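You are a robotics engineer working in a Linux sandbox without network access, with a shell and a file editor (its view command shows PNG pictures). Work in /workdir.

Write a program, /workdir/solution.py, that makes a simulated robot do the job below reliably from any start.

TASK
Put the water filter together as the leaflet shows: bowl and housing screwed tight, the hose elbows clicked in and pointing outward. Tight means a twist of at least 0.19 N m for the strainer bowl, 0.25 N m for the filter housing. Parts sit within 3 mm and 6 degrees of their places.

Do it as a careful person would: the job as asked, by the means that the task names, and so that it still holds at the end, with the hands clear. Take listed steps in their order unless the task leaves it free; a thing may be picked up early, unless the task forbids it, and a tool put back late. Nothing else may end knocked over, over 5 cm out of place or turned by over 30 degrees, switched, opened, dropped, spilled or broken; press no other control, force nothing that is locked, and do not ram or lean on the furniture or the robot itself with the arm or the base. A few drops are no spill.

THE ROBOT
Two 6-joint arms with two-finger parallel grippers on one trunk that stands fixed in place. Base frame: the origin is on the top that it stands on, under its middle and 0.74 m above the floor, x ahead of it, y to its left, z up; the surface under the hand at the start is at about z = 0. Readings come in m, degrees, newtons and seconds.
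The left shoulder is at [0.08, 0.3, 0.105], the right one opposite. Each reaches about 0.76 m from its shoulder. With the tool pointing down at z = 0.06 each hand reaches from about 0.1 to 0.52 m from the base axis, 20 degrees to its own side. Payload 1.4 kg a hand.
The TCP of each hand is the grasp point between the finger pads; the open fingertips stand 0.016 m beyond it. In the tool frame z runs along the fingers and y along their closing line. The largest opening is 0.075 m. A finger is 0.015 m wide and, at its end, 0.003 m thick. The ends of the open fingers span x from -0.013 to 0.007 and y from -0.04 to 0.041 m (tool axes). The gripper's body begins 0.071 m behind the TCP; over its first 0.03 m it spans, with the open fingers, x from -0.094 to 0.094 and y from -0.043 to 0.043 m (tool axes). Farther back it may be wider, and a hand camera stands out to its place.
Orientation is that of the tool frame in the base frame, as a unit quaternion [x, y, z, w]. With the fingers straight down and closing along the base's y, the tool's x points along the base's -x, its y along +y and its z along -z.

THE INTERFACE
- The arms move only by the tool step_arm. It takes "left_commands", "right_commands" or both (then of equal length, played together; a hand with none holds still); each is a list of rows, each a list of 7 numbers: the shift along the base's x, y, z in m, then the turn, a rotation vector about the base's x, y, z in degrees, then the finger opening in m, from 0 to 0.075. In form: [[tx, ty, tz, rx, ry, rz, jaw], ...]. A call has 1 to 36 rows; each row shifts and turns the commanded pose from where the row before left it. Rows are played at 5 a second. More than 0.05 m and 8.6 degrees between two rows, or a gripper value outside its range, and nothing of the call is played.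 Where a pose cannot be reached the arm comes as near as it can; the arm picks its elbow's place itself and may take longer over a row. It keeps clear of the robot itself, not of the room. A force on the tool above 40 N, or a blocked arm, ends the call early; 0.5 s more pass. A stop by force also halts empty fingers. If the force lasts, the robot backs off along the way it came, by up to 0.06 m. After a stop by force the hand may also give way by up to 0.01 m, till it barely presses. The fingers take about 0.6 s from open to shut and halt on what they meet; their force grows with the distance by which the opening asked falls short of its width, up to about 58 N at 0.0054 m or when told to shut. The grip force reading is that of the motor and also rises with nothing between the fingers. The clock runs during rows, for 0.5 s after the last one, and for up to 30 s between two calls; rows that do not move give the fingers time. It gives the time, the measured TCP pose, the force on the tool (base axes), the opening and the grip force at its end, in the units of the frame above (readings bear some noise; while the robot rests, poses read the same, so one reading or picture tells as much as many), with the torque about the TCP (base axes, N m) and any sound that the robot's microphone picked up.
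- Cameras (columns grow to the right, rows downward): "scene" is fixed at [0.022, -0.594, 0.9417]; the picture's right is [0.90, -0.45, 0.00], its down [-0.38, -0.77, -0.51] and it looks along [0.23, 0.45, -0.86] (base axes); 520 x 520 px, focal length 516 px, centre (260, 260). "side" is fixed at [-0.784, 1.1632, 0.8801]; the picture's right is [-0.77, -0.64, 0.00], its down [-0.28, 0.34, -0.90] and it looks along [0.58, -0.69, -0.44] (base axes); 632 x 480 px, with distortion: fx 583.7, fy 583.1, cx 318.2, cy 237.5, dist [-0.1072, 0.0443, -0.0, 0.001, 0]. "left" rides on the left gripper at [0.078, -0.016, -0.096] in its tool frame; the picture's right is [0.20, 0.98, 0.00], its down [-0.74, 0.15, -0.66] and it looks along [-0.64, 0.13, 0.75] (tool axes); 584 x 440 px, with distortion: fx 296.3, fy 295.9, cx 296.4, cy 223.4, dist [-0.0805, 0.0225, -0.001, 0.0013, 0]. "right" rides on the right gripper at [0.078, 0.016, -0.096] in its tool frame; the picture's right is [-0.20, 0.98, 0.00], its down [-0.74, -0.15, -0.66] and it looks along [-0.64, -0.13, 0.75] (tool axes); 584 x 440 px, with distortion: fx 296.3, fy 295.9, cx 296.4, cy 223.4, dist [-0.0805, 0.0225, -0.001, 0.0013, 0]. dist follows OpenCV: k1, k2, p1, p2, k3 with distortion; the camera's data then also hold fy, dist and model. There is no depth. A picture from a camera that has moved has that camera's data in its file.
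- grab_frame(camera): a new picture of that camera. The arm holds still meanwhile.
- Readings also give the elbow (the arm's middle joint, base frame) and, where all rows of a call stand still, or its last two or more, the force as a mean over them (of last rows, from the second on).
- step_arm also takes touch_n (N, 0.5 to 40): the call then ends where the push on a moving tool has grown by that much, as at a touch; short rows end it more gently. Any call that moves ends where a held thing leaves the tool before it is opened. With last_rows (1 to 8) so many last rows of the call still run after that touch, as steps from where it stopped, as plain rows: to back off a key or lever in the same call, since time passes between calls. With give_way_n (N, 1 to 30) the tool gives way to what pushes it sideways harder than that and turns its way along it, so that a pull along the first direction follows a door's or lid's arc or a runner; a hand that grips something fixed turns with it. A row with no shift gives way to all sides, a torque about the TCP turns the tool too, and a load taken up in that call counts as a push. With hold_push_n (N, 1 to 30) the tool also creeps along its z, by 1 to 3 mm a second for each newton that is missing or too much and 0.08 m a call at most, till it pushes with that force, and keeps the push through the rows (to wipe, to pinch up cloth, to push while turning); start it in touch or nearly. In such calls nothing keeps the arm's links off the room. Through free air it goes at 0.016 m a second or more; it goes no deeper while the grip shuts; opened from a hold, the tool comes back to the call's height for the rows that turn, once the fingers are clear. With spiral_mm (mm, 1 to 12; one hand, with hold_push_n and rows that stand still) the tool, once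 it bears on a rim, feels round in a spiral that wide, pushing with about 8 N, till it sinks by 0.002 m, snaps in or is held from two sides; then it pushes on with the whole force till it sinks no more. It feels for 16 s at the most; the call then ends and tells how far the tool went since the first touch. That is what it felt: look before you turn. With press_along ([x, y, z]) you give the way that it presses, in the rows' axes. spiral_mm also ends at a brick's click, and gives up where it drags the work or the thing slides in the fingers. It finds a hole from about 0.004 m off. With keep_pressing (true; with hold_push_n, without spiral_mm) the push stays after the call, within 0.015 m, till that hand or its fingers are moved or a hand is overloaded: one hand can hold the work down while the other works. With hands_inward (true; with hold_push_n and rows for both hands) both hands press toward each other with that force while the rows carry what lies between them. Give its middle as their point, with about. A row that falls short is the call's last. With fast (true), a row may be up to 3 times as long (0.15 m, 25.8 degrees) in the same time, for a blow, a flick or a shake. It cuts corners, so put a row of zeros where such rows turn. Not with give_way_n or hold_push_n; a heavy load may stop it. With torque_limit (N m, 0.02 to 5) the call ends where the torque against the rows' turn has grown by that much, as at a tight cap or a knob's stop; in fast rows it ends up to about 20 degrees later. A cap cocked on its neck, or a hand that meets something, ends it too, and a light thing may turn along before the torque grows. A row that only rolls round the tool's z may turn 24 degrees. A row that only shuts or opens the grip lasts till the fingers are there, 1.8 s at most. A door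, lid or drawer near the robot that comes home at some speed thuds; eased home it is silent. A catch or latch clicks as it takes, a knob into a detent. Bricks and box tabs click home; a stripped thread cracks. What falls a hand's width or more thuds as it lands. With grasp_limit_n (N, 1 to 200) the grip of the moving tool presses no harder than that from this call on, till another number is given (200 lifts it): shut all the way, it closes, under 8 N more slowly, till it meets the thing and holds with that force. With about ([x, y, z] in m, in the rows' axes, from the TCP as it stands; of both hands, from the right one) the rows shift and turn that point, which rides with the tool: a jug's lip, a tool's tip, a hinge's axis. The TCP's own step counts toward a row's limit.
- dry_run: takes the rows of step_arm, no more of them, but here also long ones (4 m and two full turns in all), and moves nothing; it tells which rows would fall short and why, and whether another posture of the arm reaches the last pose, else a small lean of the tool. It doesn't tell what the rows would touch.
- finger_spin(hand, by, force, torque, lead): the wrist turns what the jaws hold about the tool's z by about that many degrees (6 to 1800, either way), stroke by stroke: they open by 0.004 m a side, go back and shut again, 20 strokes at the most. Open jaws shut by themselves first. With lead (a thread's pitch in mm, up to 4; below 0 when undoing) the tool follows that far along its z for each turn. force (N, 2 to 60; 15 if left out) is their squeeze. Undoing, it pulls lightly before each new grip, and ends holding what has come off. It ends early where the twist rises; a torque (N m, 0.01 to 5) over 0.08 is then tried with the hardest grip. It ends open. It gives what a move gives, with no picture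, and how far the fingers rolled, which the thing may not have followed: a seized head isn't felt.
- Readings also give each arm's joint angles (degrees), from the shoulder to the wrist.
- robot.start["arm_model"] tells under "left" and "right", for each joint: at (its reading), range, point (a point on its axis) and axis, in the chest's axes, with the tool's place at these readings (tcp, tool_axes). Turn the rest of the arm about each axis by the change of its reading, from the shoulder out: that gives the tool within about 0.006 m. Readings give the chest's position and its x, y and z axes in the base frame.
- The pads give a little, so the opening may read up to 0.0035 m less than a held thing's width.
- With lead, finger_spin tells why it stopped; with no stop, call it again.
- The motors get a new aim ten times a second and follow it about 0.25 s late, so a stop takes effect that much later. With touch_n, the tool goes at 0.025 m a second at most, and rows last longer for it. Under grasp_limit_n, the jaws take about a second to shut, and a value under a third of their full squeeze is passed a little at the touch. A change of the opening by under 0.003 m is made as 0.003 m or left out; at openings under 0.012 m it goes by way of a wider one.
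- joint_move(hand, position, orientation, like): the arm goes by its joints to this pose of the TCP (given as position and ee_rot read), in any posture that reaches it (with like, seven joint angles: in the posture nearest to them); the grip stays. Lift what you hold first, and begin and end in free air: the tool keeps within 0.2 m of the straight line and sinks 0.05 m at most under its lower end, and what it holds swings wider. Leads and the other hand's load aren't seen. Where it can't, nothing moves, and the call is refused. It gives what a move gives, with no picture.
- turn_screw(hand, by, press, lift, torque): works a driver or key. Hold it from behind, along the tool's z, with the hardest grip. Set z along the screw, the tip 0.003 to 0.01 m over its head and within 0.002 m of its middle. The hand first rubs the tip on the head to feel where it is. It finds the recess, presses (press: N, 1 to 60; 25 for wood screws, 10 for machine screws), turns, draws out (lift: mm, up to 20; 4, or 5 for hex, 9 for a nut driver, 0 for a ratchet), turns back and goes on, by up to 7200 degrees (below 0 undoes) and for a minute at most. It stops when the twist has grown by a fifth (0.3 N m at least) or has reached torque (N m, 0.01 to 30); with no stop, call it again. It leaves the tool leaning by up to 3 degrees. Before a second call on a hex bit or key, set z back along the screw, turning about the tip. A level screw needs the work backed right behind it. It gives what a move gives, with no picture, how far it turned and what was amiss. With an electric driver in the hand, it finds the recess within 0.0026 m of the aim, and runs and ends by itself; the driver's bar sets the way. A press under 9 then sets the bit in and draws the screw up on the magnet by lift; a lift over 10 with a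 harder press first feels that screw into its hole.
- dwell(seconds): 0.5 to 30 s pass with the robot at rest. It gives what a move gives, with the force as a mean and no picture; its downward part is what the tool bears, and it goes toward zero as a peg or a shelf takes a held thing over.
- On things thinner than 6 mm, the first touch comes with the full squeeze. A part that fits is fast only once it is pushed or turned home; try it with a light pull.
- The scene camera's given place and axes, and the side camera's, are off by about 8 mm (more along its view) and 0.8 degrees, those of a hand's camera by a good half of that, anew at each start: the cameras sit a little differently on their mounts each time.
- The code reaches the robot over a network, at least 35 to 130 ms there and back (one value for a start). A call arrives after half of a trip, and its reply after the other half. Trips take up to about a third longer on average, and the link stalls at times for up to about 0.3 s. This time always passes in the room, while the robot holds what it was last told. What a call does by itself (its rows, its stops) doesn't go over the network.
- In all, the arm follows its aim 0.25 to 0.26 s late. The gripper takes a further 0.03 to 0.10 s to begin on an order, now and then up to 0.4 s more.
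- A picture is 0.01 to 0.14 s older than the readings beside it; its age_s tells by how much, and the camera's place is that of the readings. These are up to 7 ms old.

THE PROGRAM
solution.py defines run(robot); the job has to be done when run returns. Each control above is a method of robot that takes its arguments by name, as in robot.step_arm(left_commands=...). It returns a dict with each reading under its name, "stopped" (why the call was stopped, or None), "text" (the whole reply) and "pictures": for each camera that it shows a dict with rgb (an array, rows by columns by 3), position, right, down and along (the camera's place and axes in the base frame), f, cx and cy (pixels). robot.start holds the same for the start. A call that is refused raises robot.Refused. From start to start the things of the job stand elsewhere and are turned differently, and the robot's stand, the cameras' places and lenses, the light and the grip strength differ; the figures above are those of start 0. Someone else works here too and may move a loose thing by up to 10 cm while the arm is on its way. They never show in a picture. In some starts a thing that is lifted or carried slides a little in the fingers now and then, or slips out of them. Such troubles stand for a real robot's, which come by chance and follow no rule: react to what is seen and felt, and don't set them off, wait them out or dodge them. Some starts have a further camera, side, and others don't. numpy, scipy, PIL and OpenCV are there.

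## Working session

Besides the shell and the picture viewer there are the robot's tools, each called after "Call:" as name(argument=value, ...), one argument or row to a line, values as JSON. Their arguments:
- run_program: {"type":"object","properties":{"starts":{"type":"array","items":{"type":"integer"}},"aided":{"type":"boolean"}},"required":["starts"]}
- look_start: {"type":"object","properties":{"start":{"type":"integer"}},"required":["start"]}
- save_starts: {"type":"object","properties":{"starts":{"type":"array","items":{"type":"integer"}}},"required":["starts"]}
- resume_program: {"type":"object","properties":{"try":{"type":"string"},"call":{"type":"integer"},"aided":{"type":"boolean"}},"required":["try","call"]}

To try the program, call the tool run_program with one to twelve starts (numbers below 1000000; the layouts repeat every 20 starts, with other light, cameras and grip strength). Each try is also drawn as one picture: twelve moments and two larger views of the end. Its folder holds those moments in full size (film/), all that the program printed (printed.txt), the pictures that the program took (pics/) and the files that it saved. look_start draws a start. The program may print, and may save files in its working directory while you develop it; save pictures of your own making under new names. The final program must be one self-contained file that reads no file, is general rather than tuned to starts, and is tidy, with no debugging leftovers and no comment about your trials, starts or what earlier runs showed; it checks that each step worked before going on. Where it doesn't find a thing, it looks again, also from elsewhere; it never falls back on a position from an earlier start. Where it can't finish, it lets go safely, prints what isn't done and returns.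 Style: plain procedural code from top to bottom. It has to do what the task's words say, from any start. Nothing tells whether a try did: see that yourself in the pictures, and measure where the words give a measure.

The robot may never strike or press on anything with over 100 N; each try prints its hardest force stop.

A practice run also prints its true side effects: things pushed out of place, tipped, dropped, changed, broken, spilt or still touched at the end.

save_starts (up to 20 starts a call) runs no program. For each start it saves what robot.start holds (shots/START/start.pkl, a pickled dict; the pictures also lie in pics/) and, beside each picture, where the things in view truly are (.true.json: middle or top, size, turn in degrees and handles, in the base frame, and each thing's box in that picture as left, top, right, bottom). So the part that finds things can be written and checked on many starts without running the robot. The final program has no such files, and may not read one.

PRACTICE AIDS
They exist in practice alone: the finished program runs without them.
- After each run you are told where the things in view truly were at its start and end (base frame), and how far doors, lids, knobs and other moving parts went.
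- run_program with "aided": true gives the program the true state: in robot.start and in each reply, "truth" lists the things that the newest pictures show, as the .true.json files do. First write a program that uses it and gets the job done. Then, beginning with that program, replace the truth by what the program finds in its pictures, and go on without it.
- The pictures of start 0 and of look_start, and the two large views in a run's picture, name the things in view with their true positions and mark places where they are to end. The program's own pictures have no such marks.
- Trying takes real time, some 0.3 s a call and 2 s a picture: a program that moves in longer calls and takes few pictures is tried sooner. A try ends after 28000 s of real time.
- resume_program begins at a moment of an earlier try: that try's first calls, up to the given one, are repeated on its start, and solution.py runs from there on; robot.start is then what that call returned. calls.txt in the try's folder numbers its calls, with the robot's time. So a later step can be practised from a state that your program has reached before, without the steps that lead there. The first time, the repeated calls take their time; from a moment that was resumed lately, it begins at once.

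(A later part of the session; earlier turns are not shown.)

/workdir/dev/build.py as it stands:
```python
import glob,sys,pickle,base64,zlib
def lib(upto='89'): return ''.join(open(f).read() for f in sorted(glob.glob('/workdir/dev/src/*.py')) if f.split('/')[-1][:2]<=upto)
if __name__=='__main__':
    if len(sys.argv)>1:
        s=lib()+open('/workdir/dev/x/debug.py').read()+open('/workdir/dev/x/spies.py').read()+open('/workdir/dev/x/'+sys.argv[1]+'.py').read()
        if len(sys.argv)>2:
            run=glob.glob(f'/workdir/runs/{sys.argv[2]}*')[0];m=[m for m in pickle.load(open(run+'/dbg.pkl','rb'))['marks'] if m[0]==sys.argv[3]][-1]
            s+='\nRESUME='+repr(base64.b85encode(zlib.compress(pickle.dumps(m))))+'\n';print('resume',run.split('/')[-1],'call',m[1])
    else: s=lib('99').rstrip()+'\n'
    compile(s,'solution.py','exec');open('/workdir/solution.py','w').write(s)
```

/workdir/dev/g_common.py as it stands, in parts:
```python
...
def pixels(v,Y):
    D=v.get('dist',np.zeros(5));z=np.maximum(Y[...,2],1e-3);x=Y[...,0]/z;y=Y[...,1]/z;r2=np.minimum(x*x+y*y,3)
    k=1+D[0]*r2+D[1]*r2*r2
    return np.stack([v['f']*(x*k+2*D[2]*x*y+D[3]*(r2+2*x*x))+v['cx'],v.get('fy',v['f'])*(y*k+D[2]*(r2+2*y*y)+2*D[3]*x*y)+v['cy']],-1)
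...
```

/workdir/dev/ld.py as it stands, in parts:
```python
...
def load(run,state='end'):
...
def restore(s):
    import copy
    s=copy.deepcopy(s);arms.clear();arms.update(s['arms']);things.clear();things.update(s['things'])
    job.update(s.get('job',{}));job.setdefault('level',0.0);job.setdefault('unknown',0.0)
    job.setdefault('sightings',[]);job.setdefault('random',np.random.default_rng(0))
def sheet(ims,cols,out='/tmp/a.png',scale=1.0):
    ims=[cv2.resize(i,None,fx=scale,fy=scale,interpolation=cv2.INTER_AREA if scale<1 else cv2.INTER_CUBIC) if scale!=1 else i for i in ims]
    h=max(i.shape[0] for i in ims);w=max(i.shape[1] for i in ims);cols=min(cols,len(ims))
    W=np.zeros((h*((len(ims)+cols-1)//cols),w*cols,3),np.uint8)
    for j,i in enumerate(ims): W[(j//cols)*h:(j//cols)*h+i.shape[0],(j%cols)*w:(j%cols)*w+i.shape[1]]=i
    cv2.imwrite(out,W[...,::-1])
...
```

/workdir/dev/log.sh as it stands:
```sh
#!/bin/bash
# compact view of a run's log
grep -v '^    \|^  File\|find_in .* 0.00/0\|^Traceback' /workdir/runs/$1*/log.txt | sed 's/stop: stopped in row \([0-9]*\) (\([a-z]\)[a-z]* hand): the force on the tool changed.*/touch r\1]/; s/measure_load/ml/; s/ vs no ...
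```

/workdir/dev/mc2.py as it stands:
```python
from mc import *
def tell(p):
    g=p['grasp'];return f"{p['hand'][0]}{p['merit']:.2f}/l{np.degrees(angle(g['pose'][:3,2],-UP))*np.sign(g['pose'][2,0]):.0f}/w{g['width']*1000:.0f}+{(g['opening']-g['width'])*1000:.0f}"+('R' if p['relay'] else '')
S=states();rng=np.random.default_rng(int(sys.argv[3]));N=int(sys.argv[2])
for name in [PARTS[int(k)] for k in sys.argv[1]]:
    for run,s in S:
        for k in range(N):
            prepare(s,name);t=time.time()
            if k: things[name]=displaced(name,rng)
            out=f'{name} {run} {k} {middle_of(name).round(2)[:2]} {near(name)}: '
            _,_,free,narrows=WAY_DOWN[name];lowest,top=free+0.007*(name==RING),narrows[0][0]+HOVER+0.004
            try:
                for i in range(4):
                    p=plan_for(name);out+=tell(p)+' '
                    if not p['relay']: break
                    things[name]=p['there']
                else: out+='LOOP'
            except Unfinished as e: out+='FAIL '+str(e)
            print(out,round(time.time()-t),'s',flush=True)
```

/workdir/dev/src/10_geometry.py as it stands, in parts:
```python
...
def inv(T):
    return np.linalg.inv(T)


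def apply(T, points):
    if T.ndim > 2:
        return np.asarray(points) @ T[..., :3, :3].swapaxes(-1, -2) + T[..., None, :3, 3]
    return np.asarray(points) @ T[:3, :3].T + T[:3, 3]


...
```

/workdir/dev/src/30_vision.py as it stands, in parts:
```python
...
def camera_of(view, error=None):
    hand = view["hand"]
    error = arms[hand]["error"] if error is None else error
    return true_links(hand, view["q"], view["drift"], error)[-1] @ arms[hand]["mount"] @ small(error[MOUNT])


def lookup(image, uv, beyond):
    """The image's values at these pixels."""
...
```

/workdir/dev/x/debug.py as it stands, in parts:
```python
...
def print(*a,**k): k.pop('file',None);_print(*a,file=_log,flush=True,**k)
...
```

View /tmp/a.png

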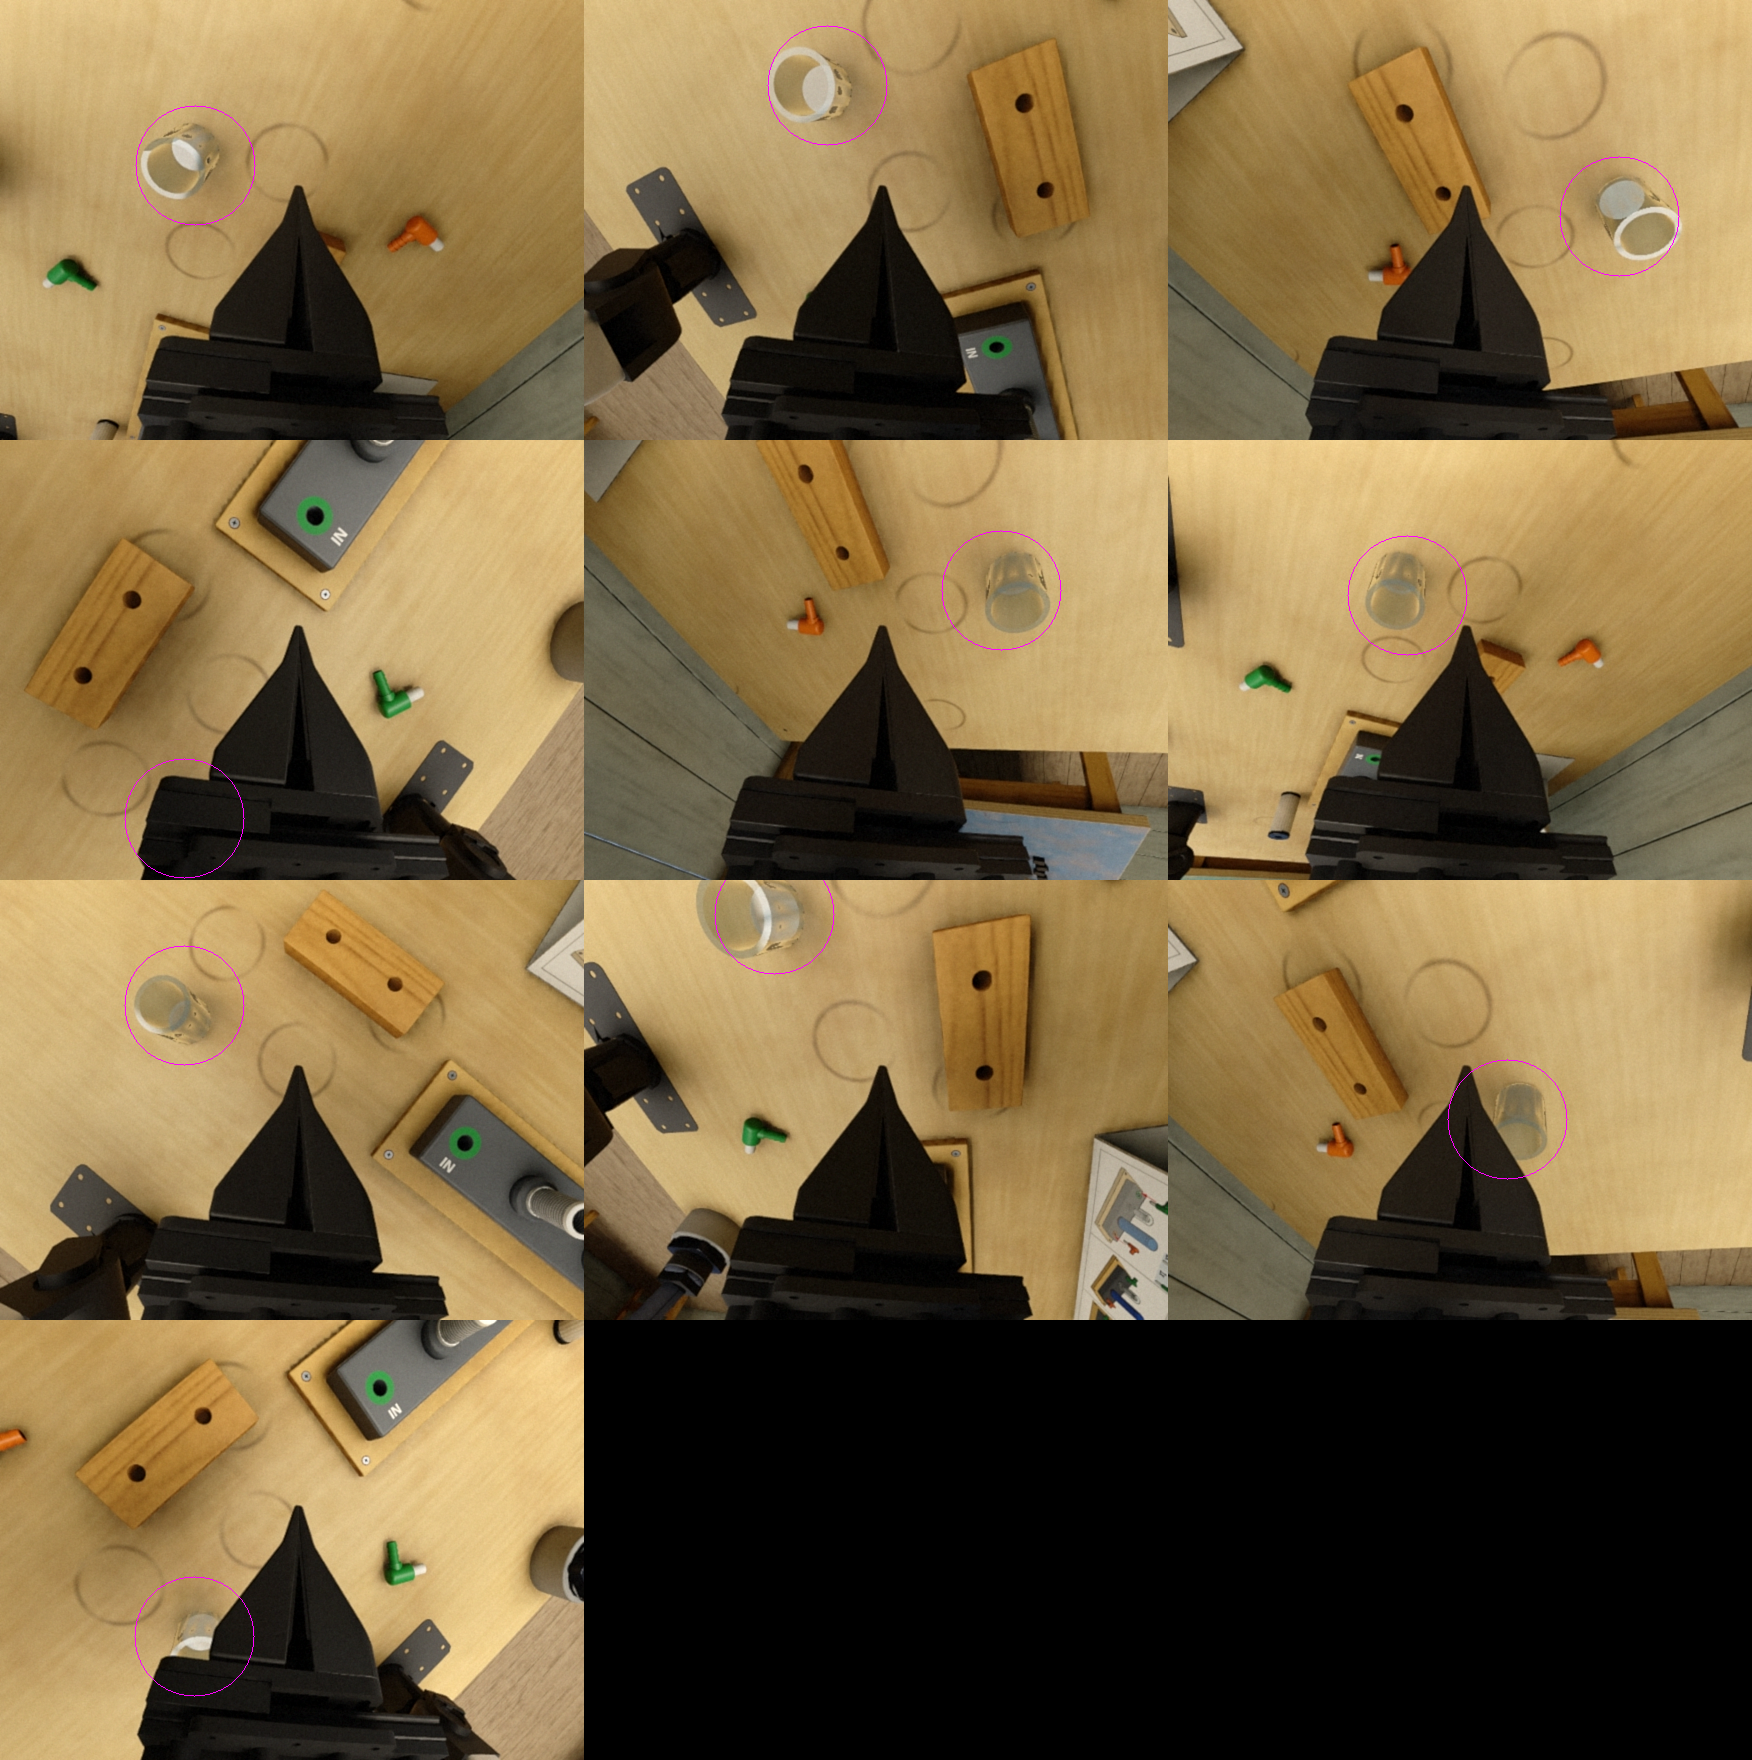

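```bash
cd /workdir/dev && ./log.sh 043_start31 300 | sed -n '/DROP bowl/,/DROP seal/p;/DROP green/,$p'; python3 tt.py 043_start31 orange | tail -3;  python3 tt.py 043_start31 green | tail -5; cat tt.py calls.py t48.py
```

```text
DROP bowl [177.5 -45.1 151.5]
== mark bowl dropped call 240 view 64
Unfinished the bowl was not found
 t 796.3 cpu 149
 plan_for seal ring right merit 0.96 lean -0 w5
 close_on True gap 5.5 force 8.0
DROP seal ring [ 319.6 -223. 115. ]
DROP green elbow [205.1 16.1 155.6]
== mark green elbow dropped call 676 view 142
 search_for green elbow [ 43.4 -136.9 8.3]
 set_aside done
 plan_for green elbow right merit 0.62 lean 58 w48
 [ 691 stop: None ["right hand out of reach, approached as far as the arm can: row 4 (row 4: the arm would meet the robot's body; short by 0.005 m and 0.0 degrees)"] ]
 pick FAILED
 find_in green elbow 0.72/2
 plan_for green elbow right merit 0.40 lean -68 w48
 [ 707 stop: None ["right hand out of reach, approached as far as the arm can: row 1 (row 1: the arm would meet the robot's body; short by 0.006 m and 0.0 degrees)"] ]
 pick FAILED
 plan_for green elbow right merit 0.37 lean 68 w48
 settle 15.6mm 0 calls
 pick FAILED
 [ 719 stop: stopped in row 3 (right hand): the force on the tool passed its limit at 43 N (the reading ]
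 plan_for green elbow right merit 0.43 lean 75 w20 RELAY to [ 0.2 -0.01 0.01] z[-0.9 0.5 0. ]
 close_on True gap 20.3 force 21.8
 [ 736 touch r10]
 plan_for green elbow left merit 0.60 lean 50 w48
 close_on True gap 47.3 force 20.9
 ml True [160, 161] [-0.4 0.4 0.4] [1.6 0.6 0. ]
 ml True [162, 163] [-0.2 0.9 0.3] [ 1.6 0.6 -0.1]
 ml True [164, 165] [-0.2 0.6 0.4] [1.6 0.8 0.1]
 sink [][-0.1 -1. 9.4]
 bring_down True at [-0.1 -1. 9.4]
 find_on_head green elbow [-0. -0. 0.8] [-0.3 -0.6 68.3]
 plan_twist left 68.3..0.0 w20 lean -10.0
 close_on True gap 20.0 force 54.1
 push True 4
 find_on_head green elbow [ 0. 0. -0.4] [-0.4 -0.2 0.4]
== mark green elbow done call 839 view 170
 t 2168.7 cpu 332
 plan_for orange elbow right merit 0.47 lean 75 w20 RELAY to [0.45 0.01 0.01] z[-0.9 0.5 0. ]
 close_on True gap 20.3 force 21.6
DROP orange elbow [418.7 34.5 45.1]
== mark orange elbow dropped call 855 view 173
 find_in orange elbow 0.47/2
 find_in orange elbow 0.38/3
 find_in orange elbow 0.45/3
 find_in orange elbow 0.55/3
 find_in orange elbow 0.43/3
 find_in orange elbow 0.42/3
 find_in orange elbow 0.37/3
 find_in orange elbow 0.42/3
 find_in orange elbow 0.41/3
Unfinished the orange elbow was not found
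 t 2384.8 cpu 394
import pickle,sys,glob
import numpy as np
D=pickle.load(open(glob.glob(f'/workdir/runs/{sys.argv[1]}*')[0]+'/dbg.pkl','rb'))
last={}
for k,v in enumerate(D['views']):
    e=0
    for x in v['truth']:
        n=x['name']
        if 'hose' in n: n+=str(e);e+=1
        c=(x['centre'],x['tilt'])
        if n in last and (np.linalg.norm(np.array(c[0])-last[n][0])>0.0025 or abs(c[1]-last[n][1])>3) and (len(sys.argv)<3 or any(a in n for a in sys.argv[2:])): print('view',k,'call',v['call']+D['base'],n,x['centre'],'yaw',x['yaw'],'tilt',x['tilt'])
        last[n]=c
from ld import *
def calls(run,a,b,hand,ref=None):
    D,V=load(run);base=D['base']
    for k in range(a,b):
        name,kw,r=D['calls'][k-1-base]
        if hand+'_position' not in r or name=='grab_frame': print(k,name);continue
        rows=kw.get(hand+'_commands')
        if rows is None: continue
        s=np.array(rows).sum(0)
        print(k,len(rows),'cmd',mm(s[:3]),s[3:6].round(0),'jaw',mm(rows[-1][6]),{x:y for x,y in kw.items() if 'commands' not in x} or '','| p',mm(np.array(r[hand+'_position'])-(0 if ref is None else ref)),'gap',mm(r[hand+'_finger_gap']),'g',r[hand+'_grasp_force'],'F',r.get(hand+'_mean force',r[hand+'_force']),'T',r[hand+'_ft_torque'],r.get('heard',''),'STOP' if r['stopped'] else '')
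if __name__=='__main__': calls(sys.argv[1],int(sys.argv[2]),int(sys.argv[3]),sys.argv[4])
from mc import *
exec(open('mc2.py').read().split('S=states')[0].split('\n',1)[1])
for run,s in states():
    restore(s)
    for a in arms.values(): a['failed']=[]
    out=run+' ';t=time.time()
    for name in PARTS:
        if name in (GAUZE,CARTRIDGE):
            for e in ELBOWS:
                p=way_out(e)
                if p: out+=f'[out {e[0]} {tell(p)}] ';things[e]=p['there']
        out+=name.split()[-1][:2].upper()+':'
        try:
            for i in range(4):
                p=plan_for(name);out+=tell(p)+' ' if p['merit']<0.6 or p['relay'] else ''
                if not p['relay']: break
                things[name]=p['there']
            else: out+='LOOP'
        except Unfinished as e: out+='FAIL '
        things[name]=seat_of(name)
    print(out,round(time.time()-t),flush=True)
```

```bash
cd /workdir/dev && python3 calls.py 043_start31 686 740 right | cut -c1-220; cat > t61.py <<'E'
from ld import *
D,V=load('043_start31')
print([t for t in V[-1]['truth'] if 'hose' in t['name']])
P=np.array([0.39,0.005,0.022])
ims=[]
for v in V[173:]:
    restore(v['state'])
    cam=camera_of(v);l=apply(inv(cam),P);uv=pixels(v,l)
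    ok=l[2]>0 and 0<uv[0]<584 and 0<uv[1]<440
    if ok and not lookup(v['mask'],uv[None],True)[0]:
        im=cv2.resize(cv2.getRectSubPix(v['rgb'],(146,110),tuple(map(float,uv))),None,fx=2,fy=2);ims.append(im);print(v['n'])
for v in V[142:157]:
    ims.append(cv2.resize(v['rgb'],None,fx=.5,fy=.5,interpolation=cv2.INTER_AREA))
sheet(ims,6)
print(D['calls'][718][2]['text'])
E
python3 t61.py
```

```text
686 grab_frame
687 4 cmd [0. 0. 0.] [0. 0. 0.] jaw 64.0 {'grasp_limit_n': 30} | p [ 105.6 -104.2  104.2] gap 63.5 g 0.0 F [0.22, 0.46, 0.23] T [0.02, -0.03, -0.03]  
688 10 cmd [-20.  -35.9 -48.5] [-15.  18.  11.] jaw 64.0  | p [  84.5 -138.4   56.7] gap 63.5 g 0.0 F [-0.07, 0.18, 0.21] T [0.01, 0.0, 0.06]  
689 2 cmd [ 1.5 -1.6 -0.2] [-0.  0.  0.] jaw 64.0  | p [  86.4 -141.2   55.7] gap 63.5 g 0.0 F [-1.3, -0.1, 0.2] T [-0.02, -0.02, 0.0]  
690 grab_frame
691 8 cmd [-26.1  11.1 -36. ] [ 1.  0. -1.] jaw 64.0 {'touch_n': 10} | p [  75.9 -127.2   39. ] gap 63.2 g 0.1 F [2.0, 0.3, 0.9] T [-0.08, 0.03, 0.07]  
692 4 cmd [0. 0. 0.] [0. 0. 0.] jaw 64.0  | p [  75.9 -127.4   39.1] gap 63.2 g 0.0 F [0.8, 0.96, 0.66] T [-0.02, 0.02, 0.03]  
693 7 cmd [ 24.  -11.7  36.7] [-1. -0.  0.] jaw 64.0  | p [  94.4 -145.7   72.2] gap 63.5 g 0.1 F [-1.0, 0.01, -0.46] T [0.0, 0.03, 0.01]  
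694 4 cmd [0. 0. 0.] [0. 0. 0.] jaw 0.0 {'grasp_limit_n': 30} | p [  96.3 -146.6   72.3] gap 0.0 g 41.1 F [-0.22, -0.02, 0.01] T [-0.05, -0.02, 0.0]  
695 9 cmd [-27.5  65.3  25.7] [14. -6. 17.] jaw 0.0  | p [ 67.8 -81.9  99. ] gap 0.0 g 41.8 F [-0.05, -0.01, -0.02] T [-0.01, -0.03, 0.03]  
696 grab_frame
697 32 cmd [-12.8 -80.2  -3.4] [   4.    5. -142.] jaw 0.0  | p [  56.  -162.    95.2] gap 0.0 g 41.4 F [-0.08, 0.34, 0.12] T [-0.03, 0.0, 0.01]  
698 grab_frame
699 13 cmd [-49.9  54.2  -3.6] [-10.  14.  40.] jaw 0.0  | p [   6.2 -106.5   91.6] gap 0.0 g 41.6 F [-0.49, -0.39, 0.13] T [-0.01, -0.06, -0.02]  
700 grab_frame
701 33 cmd [ 31.6 -41.4 -16.3] [ -67.   39. -124.] jaw 0.0  | p [  37.  -147.7   74.5] gap 0.0 g 41.7 F [-0.16, -0.26, 0.41] T [0.03, -0.03, 0.02]  
702 grab_frame
703 4 cmd [16.9 12.2  4.3] [ 8. -5.  3.] jaw 0.0  | p [  53.2 -138.    78.3] gap 0.0 g 41.8 F [-0.41, 0.0, -0.54] T [-0.02, -0.02, 0.01]  
704 4 cmd [0. 0. 0.] [0. 0. 0.] jaw 64.0 {'grasp_limit_n': 30} | p [  53.8 -137.3   78.3] gap 64.1 g 0.1 F [0.07, 0.21, -0.08] T [0.01, 0.02, 0.01]  
705 14 cmd [ 23.3 -10.8 -25.4] [ 29. -14.  35.] jaw 64.0  | p [  78.3 -146.4   53.5] gap 64.1 g 0.0 F [0.71, 0.98, 0.6] T [-0.07, -0.01, 0.02]  
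706 grab_frame
707 8 cmd [-17.6   7.6 -39.5] [0. 1. 0.] jaw 64.0 {'touch_n': 10} | p [  78.  -145.9   53.4] gap 64.1 g 0.1 F [-0.7, -0.3, -0.2] T [0.0, -0.02, 0.0]  
708 4 cmd [0. 0. 0.] [0. 0. 0.] jaw 64.0  | p [  78.2 -146.    53.4] gap 64.1 g 0.0 F [0.22, 0.31, 0.3] T [0.0, 0.01, -0.01]  
709 7 cmd [16.4 -7.9 41. ] [-1. -0.  0.] jaw 64.0  | p [  93.5 -154.5   92.7] gap 64.1 g 0.1 F [-0.64, -0.09, -0.64] T [-0.01, -0.03, 0.0]  
710 4 cmd [0. 0. 0.] [0. 0. 0.] jaw 0.0 {'grasp_limit_n': 30} | p [  94.3 -155.3   92.6] gap 0.0 g 27.5 F [-0.24, -0.06, -0.15] T [-0.03, -0.02, -0.03]  
711 12 cmd [ -8.2 -25.7 -12.6] [-19.   0.   9.] jaw 0.0  | p [  85.  -179.    81.2] gap 0.0 g 27.0 F [0.14, -0.49, 0.23] T [-0.05, 0.01, 0.01]  
712 grab_frame
713 36 cmd [-21.3   7.8   9. ] [ 45.   6. 164.] jaw 0.0  | p [  65.3 -171.    90.6] gap 0.0 g 27.3 F [-0.15, -0.14, 0.06] T [-0.03, 0.01, -0.01]  
714 1 cmd [0. 0. 0.] [0. 0. 0.] jaw 0.0  | p [  65.3 -171.    90.6] gap 0.0 g 26.8 F [-0.01, 0.11, -0.02] T [-0.03, -0.02, 0.0]  
715 grab_frame
716 3 cmd [  6.5  19.4 -14.7] [ 5. -3.  1.] jaw 0.0  | p [  69.1 -152.8   75.8] gap 0.0 g 26.6 F [0.33, 0.36, 0.24] T [0.0, 0.0, -0.03]  
717 4 cmd [0. 0. 0.] [0. 0. 0.] jaw 64.0 {'grasp_limit_n': 30} | p [  69.5 -153.2   75.9] gap 63.5 g 0.0 F [-0.25, 0.14, -0.25] T [0.04, 0.01, -0.02]  
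718 5 cmd [  5.4  19.4 -12.4] [ 5. -3.  1.] jaw 64.0  | p [  71.6 -146.1   71.1] gap 63.8 g 1.7 F [1.08, -1.4, 12.38] T [-0.46, 0.11, 0.01]  
719 4 cmd [0. 0. 0.] [0. 0. 0.] jaw 0.0 {'grasp_limit_n': 30} | p [  64.9 -166.6   72.4] gap 0.0 g 0.1 F [0.78, -2.92, 13.66] T [-0.03, 0.03, -0.03]  STOP
720 6 cmd [-23.5  34.9  20.2] [10.  3.  3.] jaw 0.0  | p [  42.3 -131.    93.3] gap 0.0 g 0.1 F [0.11, 0.35, 0.22] T [0.02, -0.01, 0.01]  
721 grab_frame
722 31 cmd [ 7.7 33.8  3.7] [  31.   31. -125.] jaw 0.0  | p [ 49.7 -99.3  96.9] gap 0.0 g 0.1 F [0.62, 0.48, 0.37] T [-0.03, 0.03, 0.01]  
723 grab_frame
724 4 cmd [0. 0. 0.] [0. 0. 0.] jaw 36.2 {'grasp_limit_n': 30} | p [ 50.5 -99.6  96.1] gap 36.0 g 0.1 F [-0.33, 0.29, 0.38] T [0.02, 0.01, -0.03]  
725 29 cmd [  7.  -19.9 -22.4] [-29. -41. 121.] jaw 36.2  | p [  56.5 -118.2   75.3] gap 36.0 g 0.1 F [-0.53, 0.21, 0.12] T [-0.02, -0.02, -0.02]  
726 grab_frame
727 8 cmd [-10.6  10.5 -44.4] [-0.  0.  0.] jaw 36.2 {'touch_n': 10} | p [  46.9 -107.2   31. ] gap 36.0 g 0.1 F [0.08, 0.45, 0.73] T [-0.04, 0.02, -0.03]  
728 2 cmd [-0.9 -0.  -0. ] [-0. -0. -0.] jaw 36.2  | p [  46.  -107.    30.2] gap 36.0 g 0.2 F [0.2, -0.5, -0.2] T [-0.01, 0.02, 0.0]  
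729 2 cmd [-0.3 -0.1  0.5] [0. 0. 0.] jaw 36.2  | p [  45.5 -107.4   30.2] gap 36.0 g 0.2 F [-0.3, -0.7, 0.5] T [0.02, 0.0, -0.01]  
730 4 cmd [0. 0. 0.] [0. 0. 0.] jaw 0.0 {'grasp_limit_n': 25} | p [  44.9 -108.2   30.7] gap 20.3 g 21.8 F [0.09, 0.08, -0.06] T [0.0, 0.01, -0.04]  
731 3 cmd [0. 0. 0.] [0. 0. 0.] jaw 0.0  | p [  44.9 -108.2   30.7] gap 20.3 g 21.8 F [-0.08, 0.28, -0.1] T [-0.01, 0.0, -0.04]  
732 7 cmd [ 0.6  0.1 39.9] [-0. -0.  0.] jaw 0.0  | p [  45.8 -110.1   67.9] gap 20.3 g 21.9 F [-0.41, 0.4, -0.68] T [0.03, -0.02, 0.01]  
733 36 cmd [137.  131.9  -9.2] [  -8.   30. -184.] jaw 0.0  | p [180.8  23.2  60.6] gap 20.0 g 21.3 F [-0.8, -1.3, 0.4] T [-0.01, -0.01, -0.01]  
734 4 cmd [ 3.3  0.2 -7.2] [-1. -0. -3.] jaw 0.0  | p [184.5  23.9  54. ] gap 20.0 g 21.5 F [-0.43, -0.12, -0.26] T [-0.01, 0.01, 0.03]  
735 2 cmd [ 1.   0.1 -0.7] [-0.  0.  0.] jaw 0.0  | p [185.2  24.4  53.6] gap 20.0 g 21.2 F [0.1, 0.5, 0.1] T [-0.01, -0.01, -0.01]  
736 11 cmd [ -0.5   0.4 -33.1] [0. 0. 0.] jaw 0.0 {'touch_n': 3.5} | p [185.   23.6  27.7] gap 20.0 g 20.9 F [-0.1, 0.5, 0.0] T [-0.03, 0.02, 0.02]  STOP
737 4 cmd [0. 0. 0.] [0. 0. 0.] jaw 19.6  | p [185.1  23.5  27.7] gap 20.3 g 5.9 F [-0.15, -0.41, -0.36] T [0.0, -0.01, -0.02]  
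738 4 cmd [0. 0. 0.] [0. 0. 0.] jaw 22.7  | p [185.1  24.   27.3] gap 22.3 g 0.1 F [0.02, 0.31, 0.04] T [-0.03, 0.0, -0.01]  
739 4 cmd [0. 0. 0.] [0. 0. 0.] jaw 36.2  | p [185.1  24.   27.3] gap 36.2 g 0.1 F [-0.12, -0.24, -0.09] T [-0.01, -0.03, -0.01]  
[{'name': 'hose elbow', 'centre': [0.3, 0.038, 0.047], 'size': [0.048, 0.021, 0.047], 'yaw': -90.0, 'tilt': 0, 'foot_top_z': [0.023, 0.07]}, {'name': 'hose elbow', 'centre': [0.39, 0.005, 0.022], 'size': [0.048, 0.021, 0.047], 'yaw': -93.0, 'tilt': 169, 'foot_top_z': [-0.006, 0.049]}]
173
174
176
177
178
179
180
181
183
185
186
187
188
189
190
192
time: 1913.1
left_position: [0.2233, 0.3929, 0.2046]
left_ee_rot: [-0.256, 0.957, 0.038, 0.135]
left_force: [-0.5, 0.8, -1.2]
left_mean force: [-0.05, -0.03, -0.38]
left_ft_torque: [0.03, -0.02, -0.02]
left_finger_gap: 0.0638
left_grasp_force: 0.1
left_joint angles: [-29.4, -20.1, 0.0, 101.8, 82.1, 90.4, 0.5]
left_elbow: [-0.0019, 0.2648, 0.3531]
right_position: [0.0649, -0.1666, 0.0724]
right_ee_rot: [0.97, -0.155, -0.187, 0.002]
right_force: [-0.2, -0.1, -0.5]
right_mean force: [0.78, -2.92, 13.66]
right_ft_torque: [-0.03, 0.03, -0.03]
right_finger_gap: 0.0
right_grasp_force: 0.1
right_joint angles: [79.2, -29.5, 0.0, 137.3, 73.2, 68.5, -83.0]
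right_elbow: [0.0391, -0.4079, 0.3348]
right joints allow a turn about the tool's z of: [50.0, -30.0]
chest position: [-0.0, 0.0, 0.105]
chest axes: [[1.0, 0.0, 0.0], [0.0, 1.0, 0.0], [0.0, 0.0, 1.0]]
stops so far: 1, the hardest at 43 N
stopped in row 3 (right hand): the force on the tool passed its limit at 43 N (the readings are from after the stop); the commanded pose is now the measured one
```

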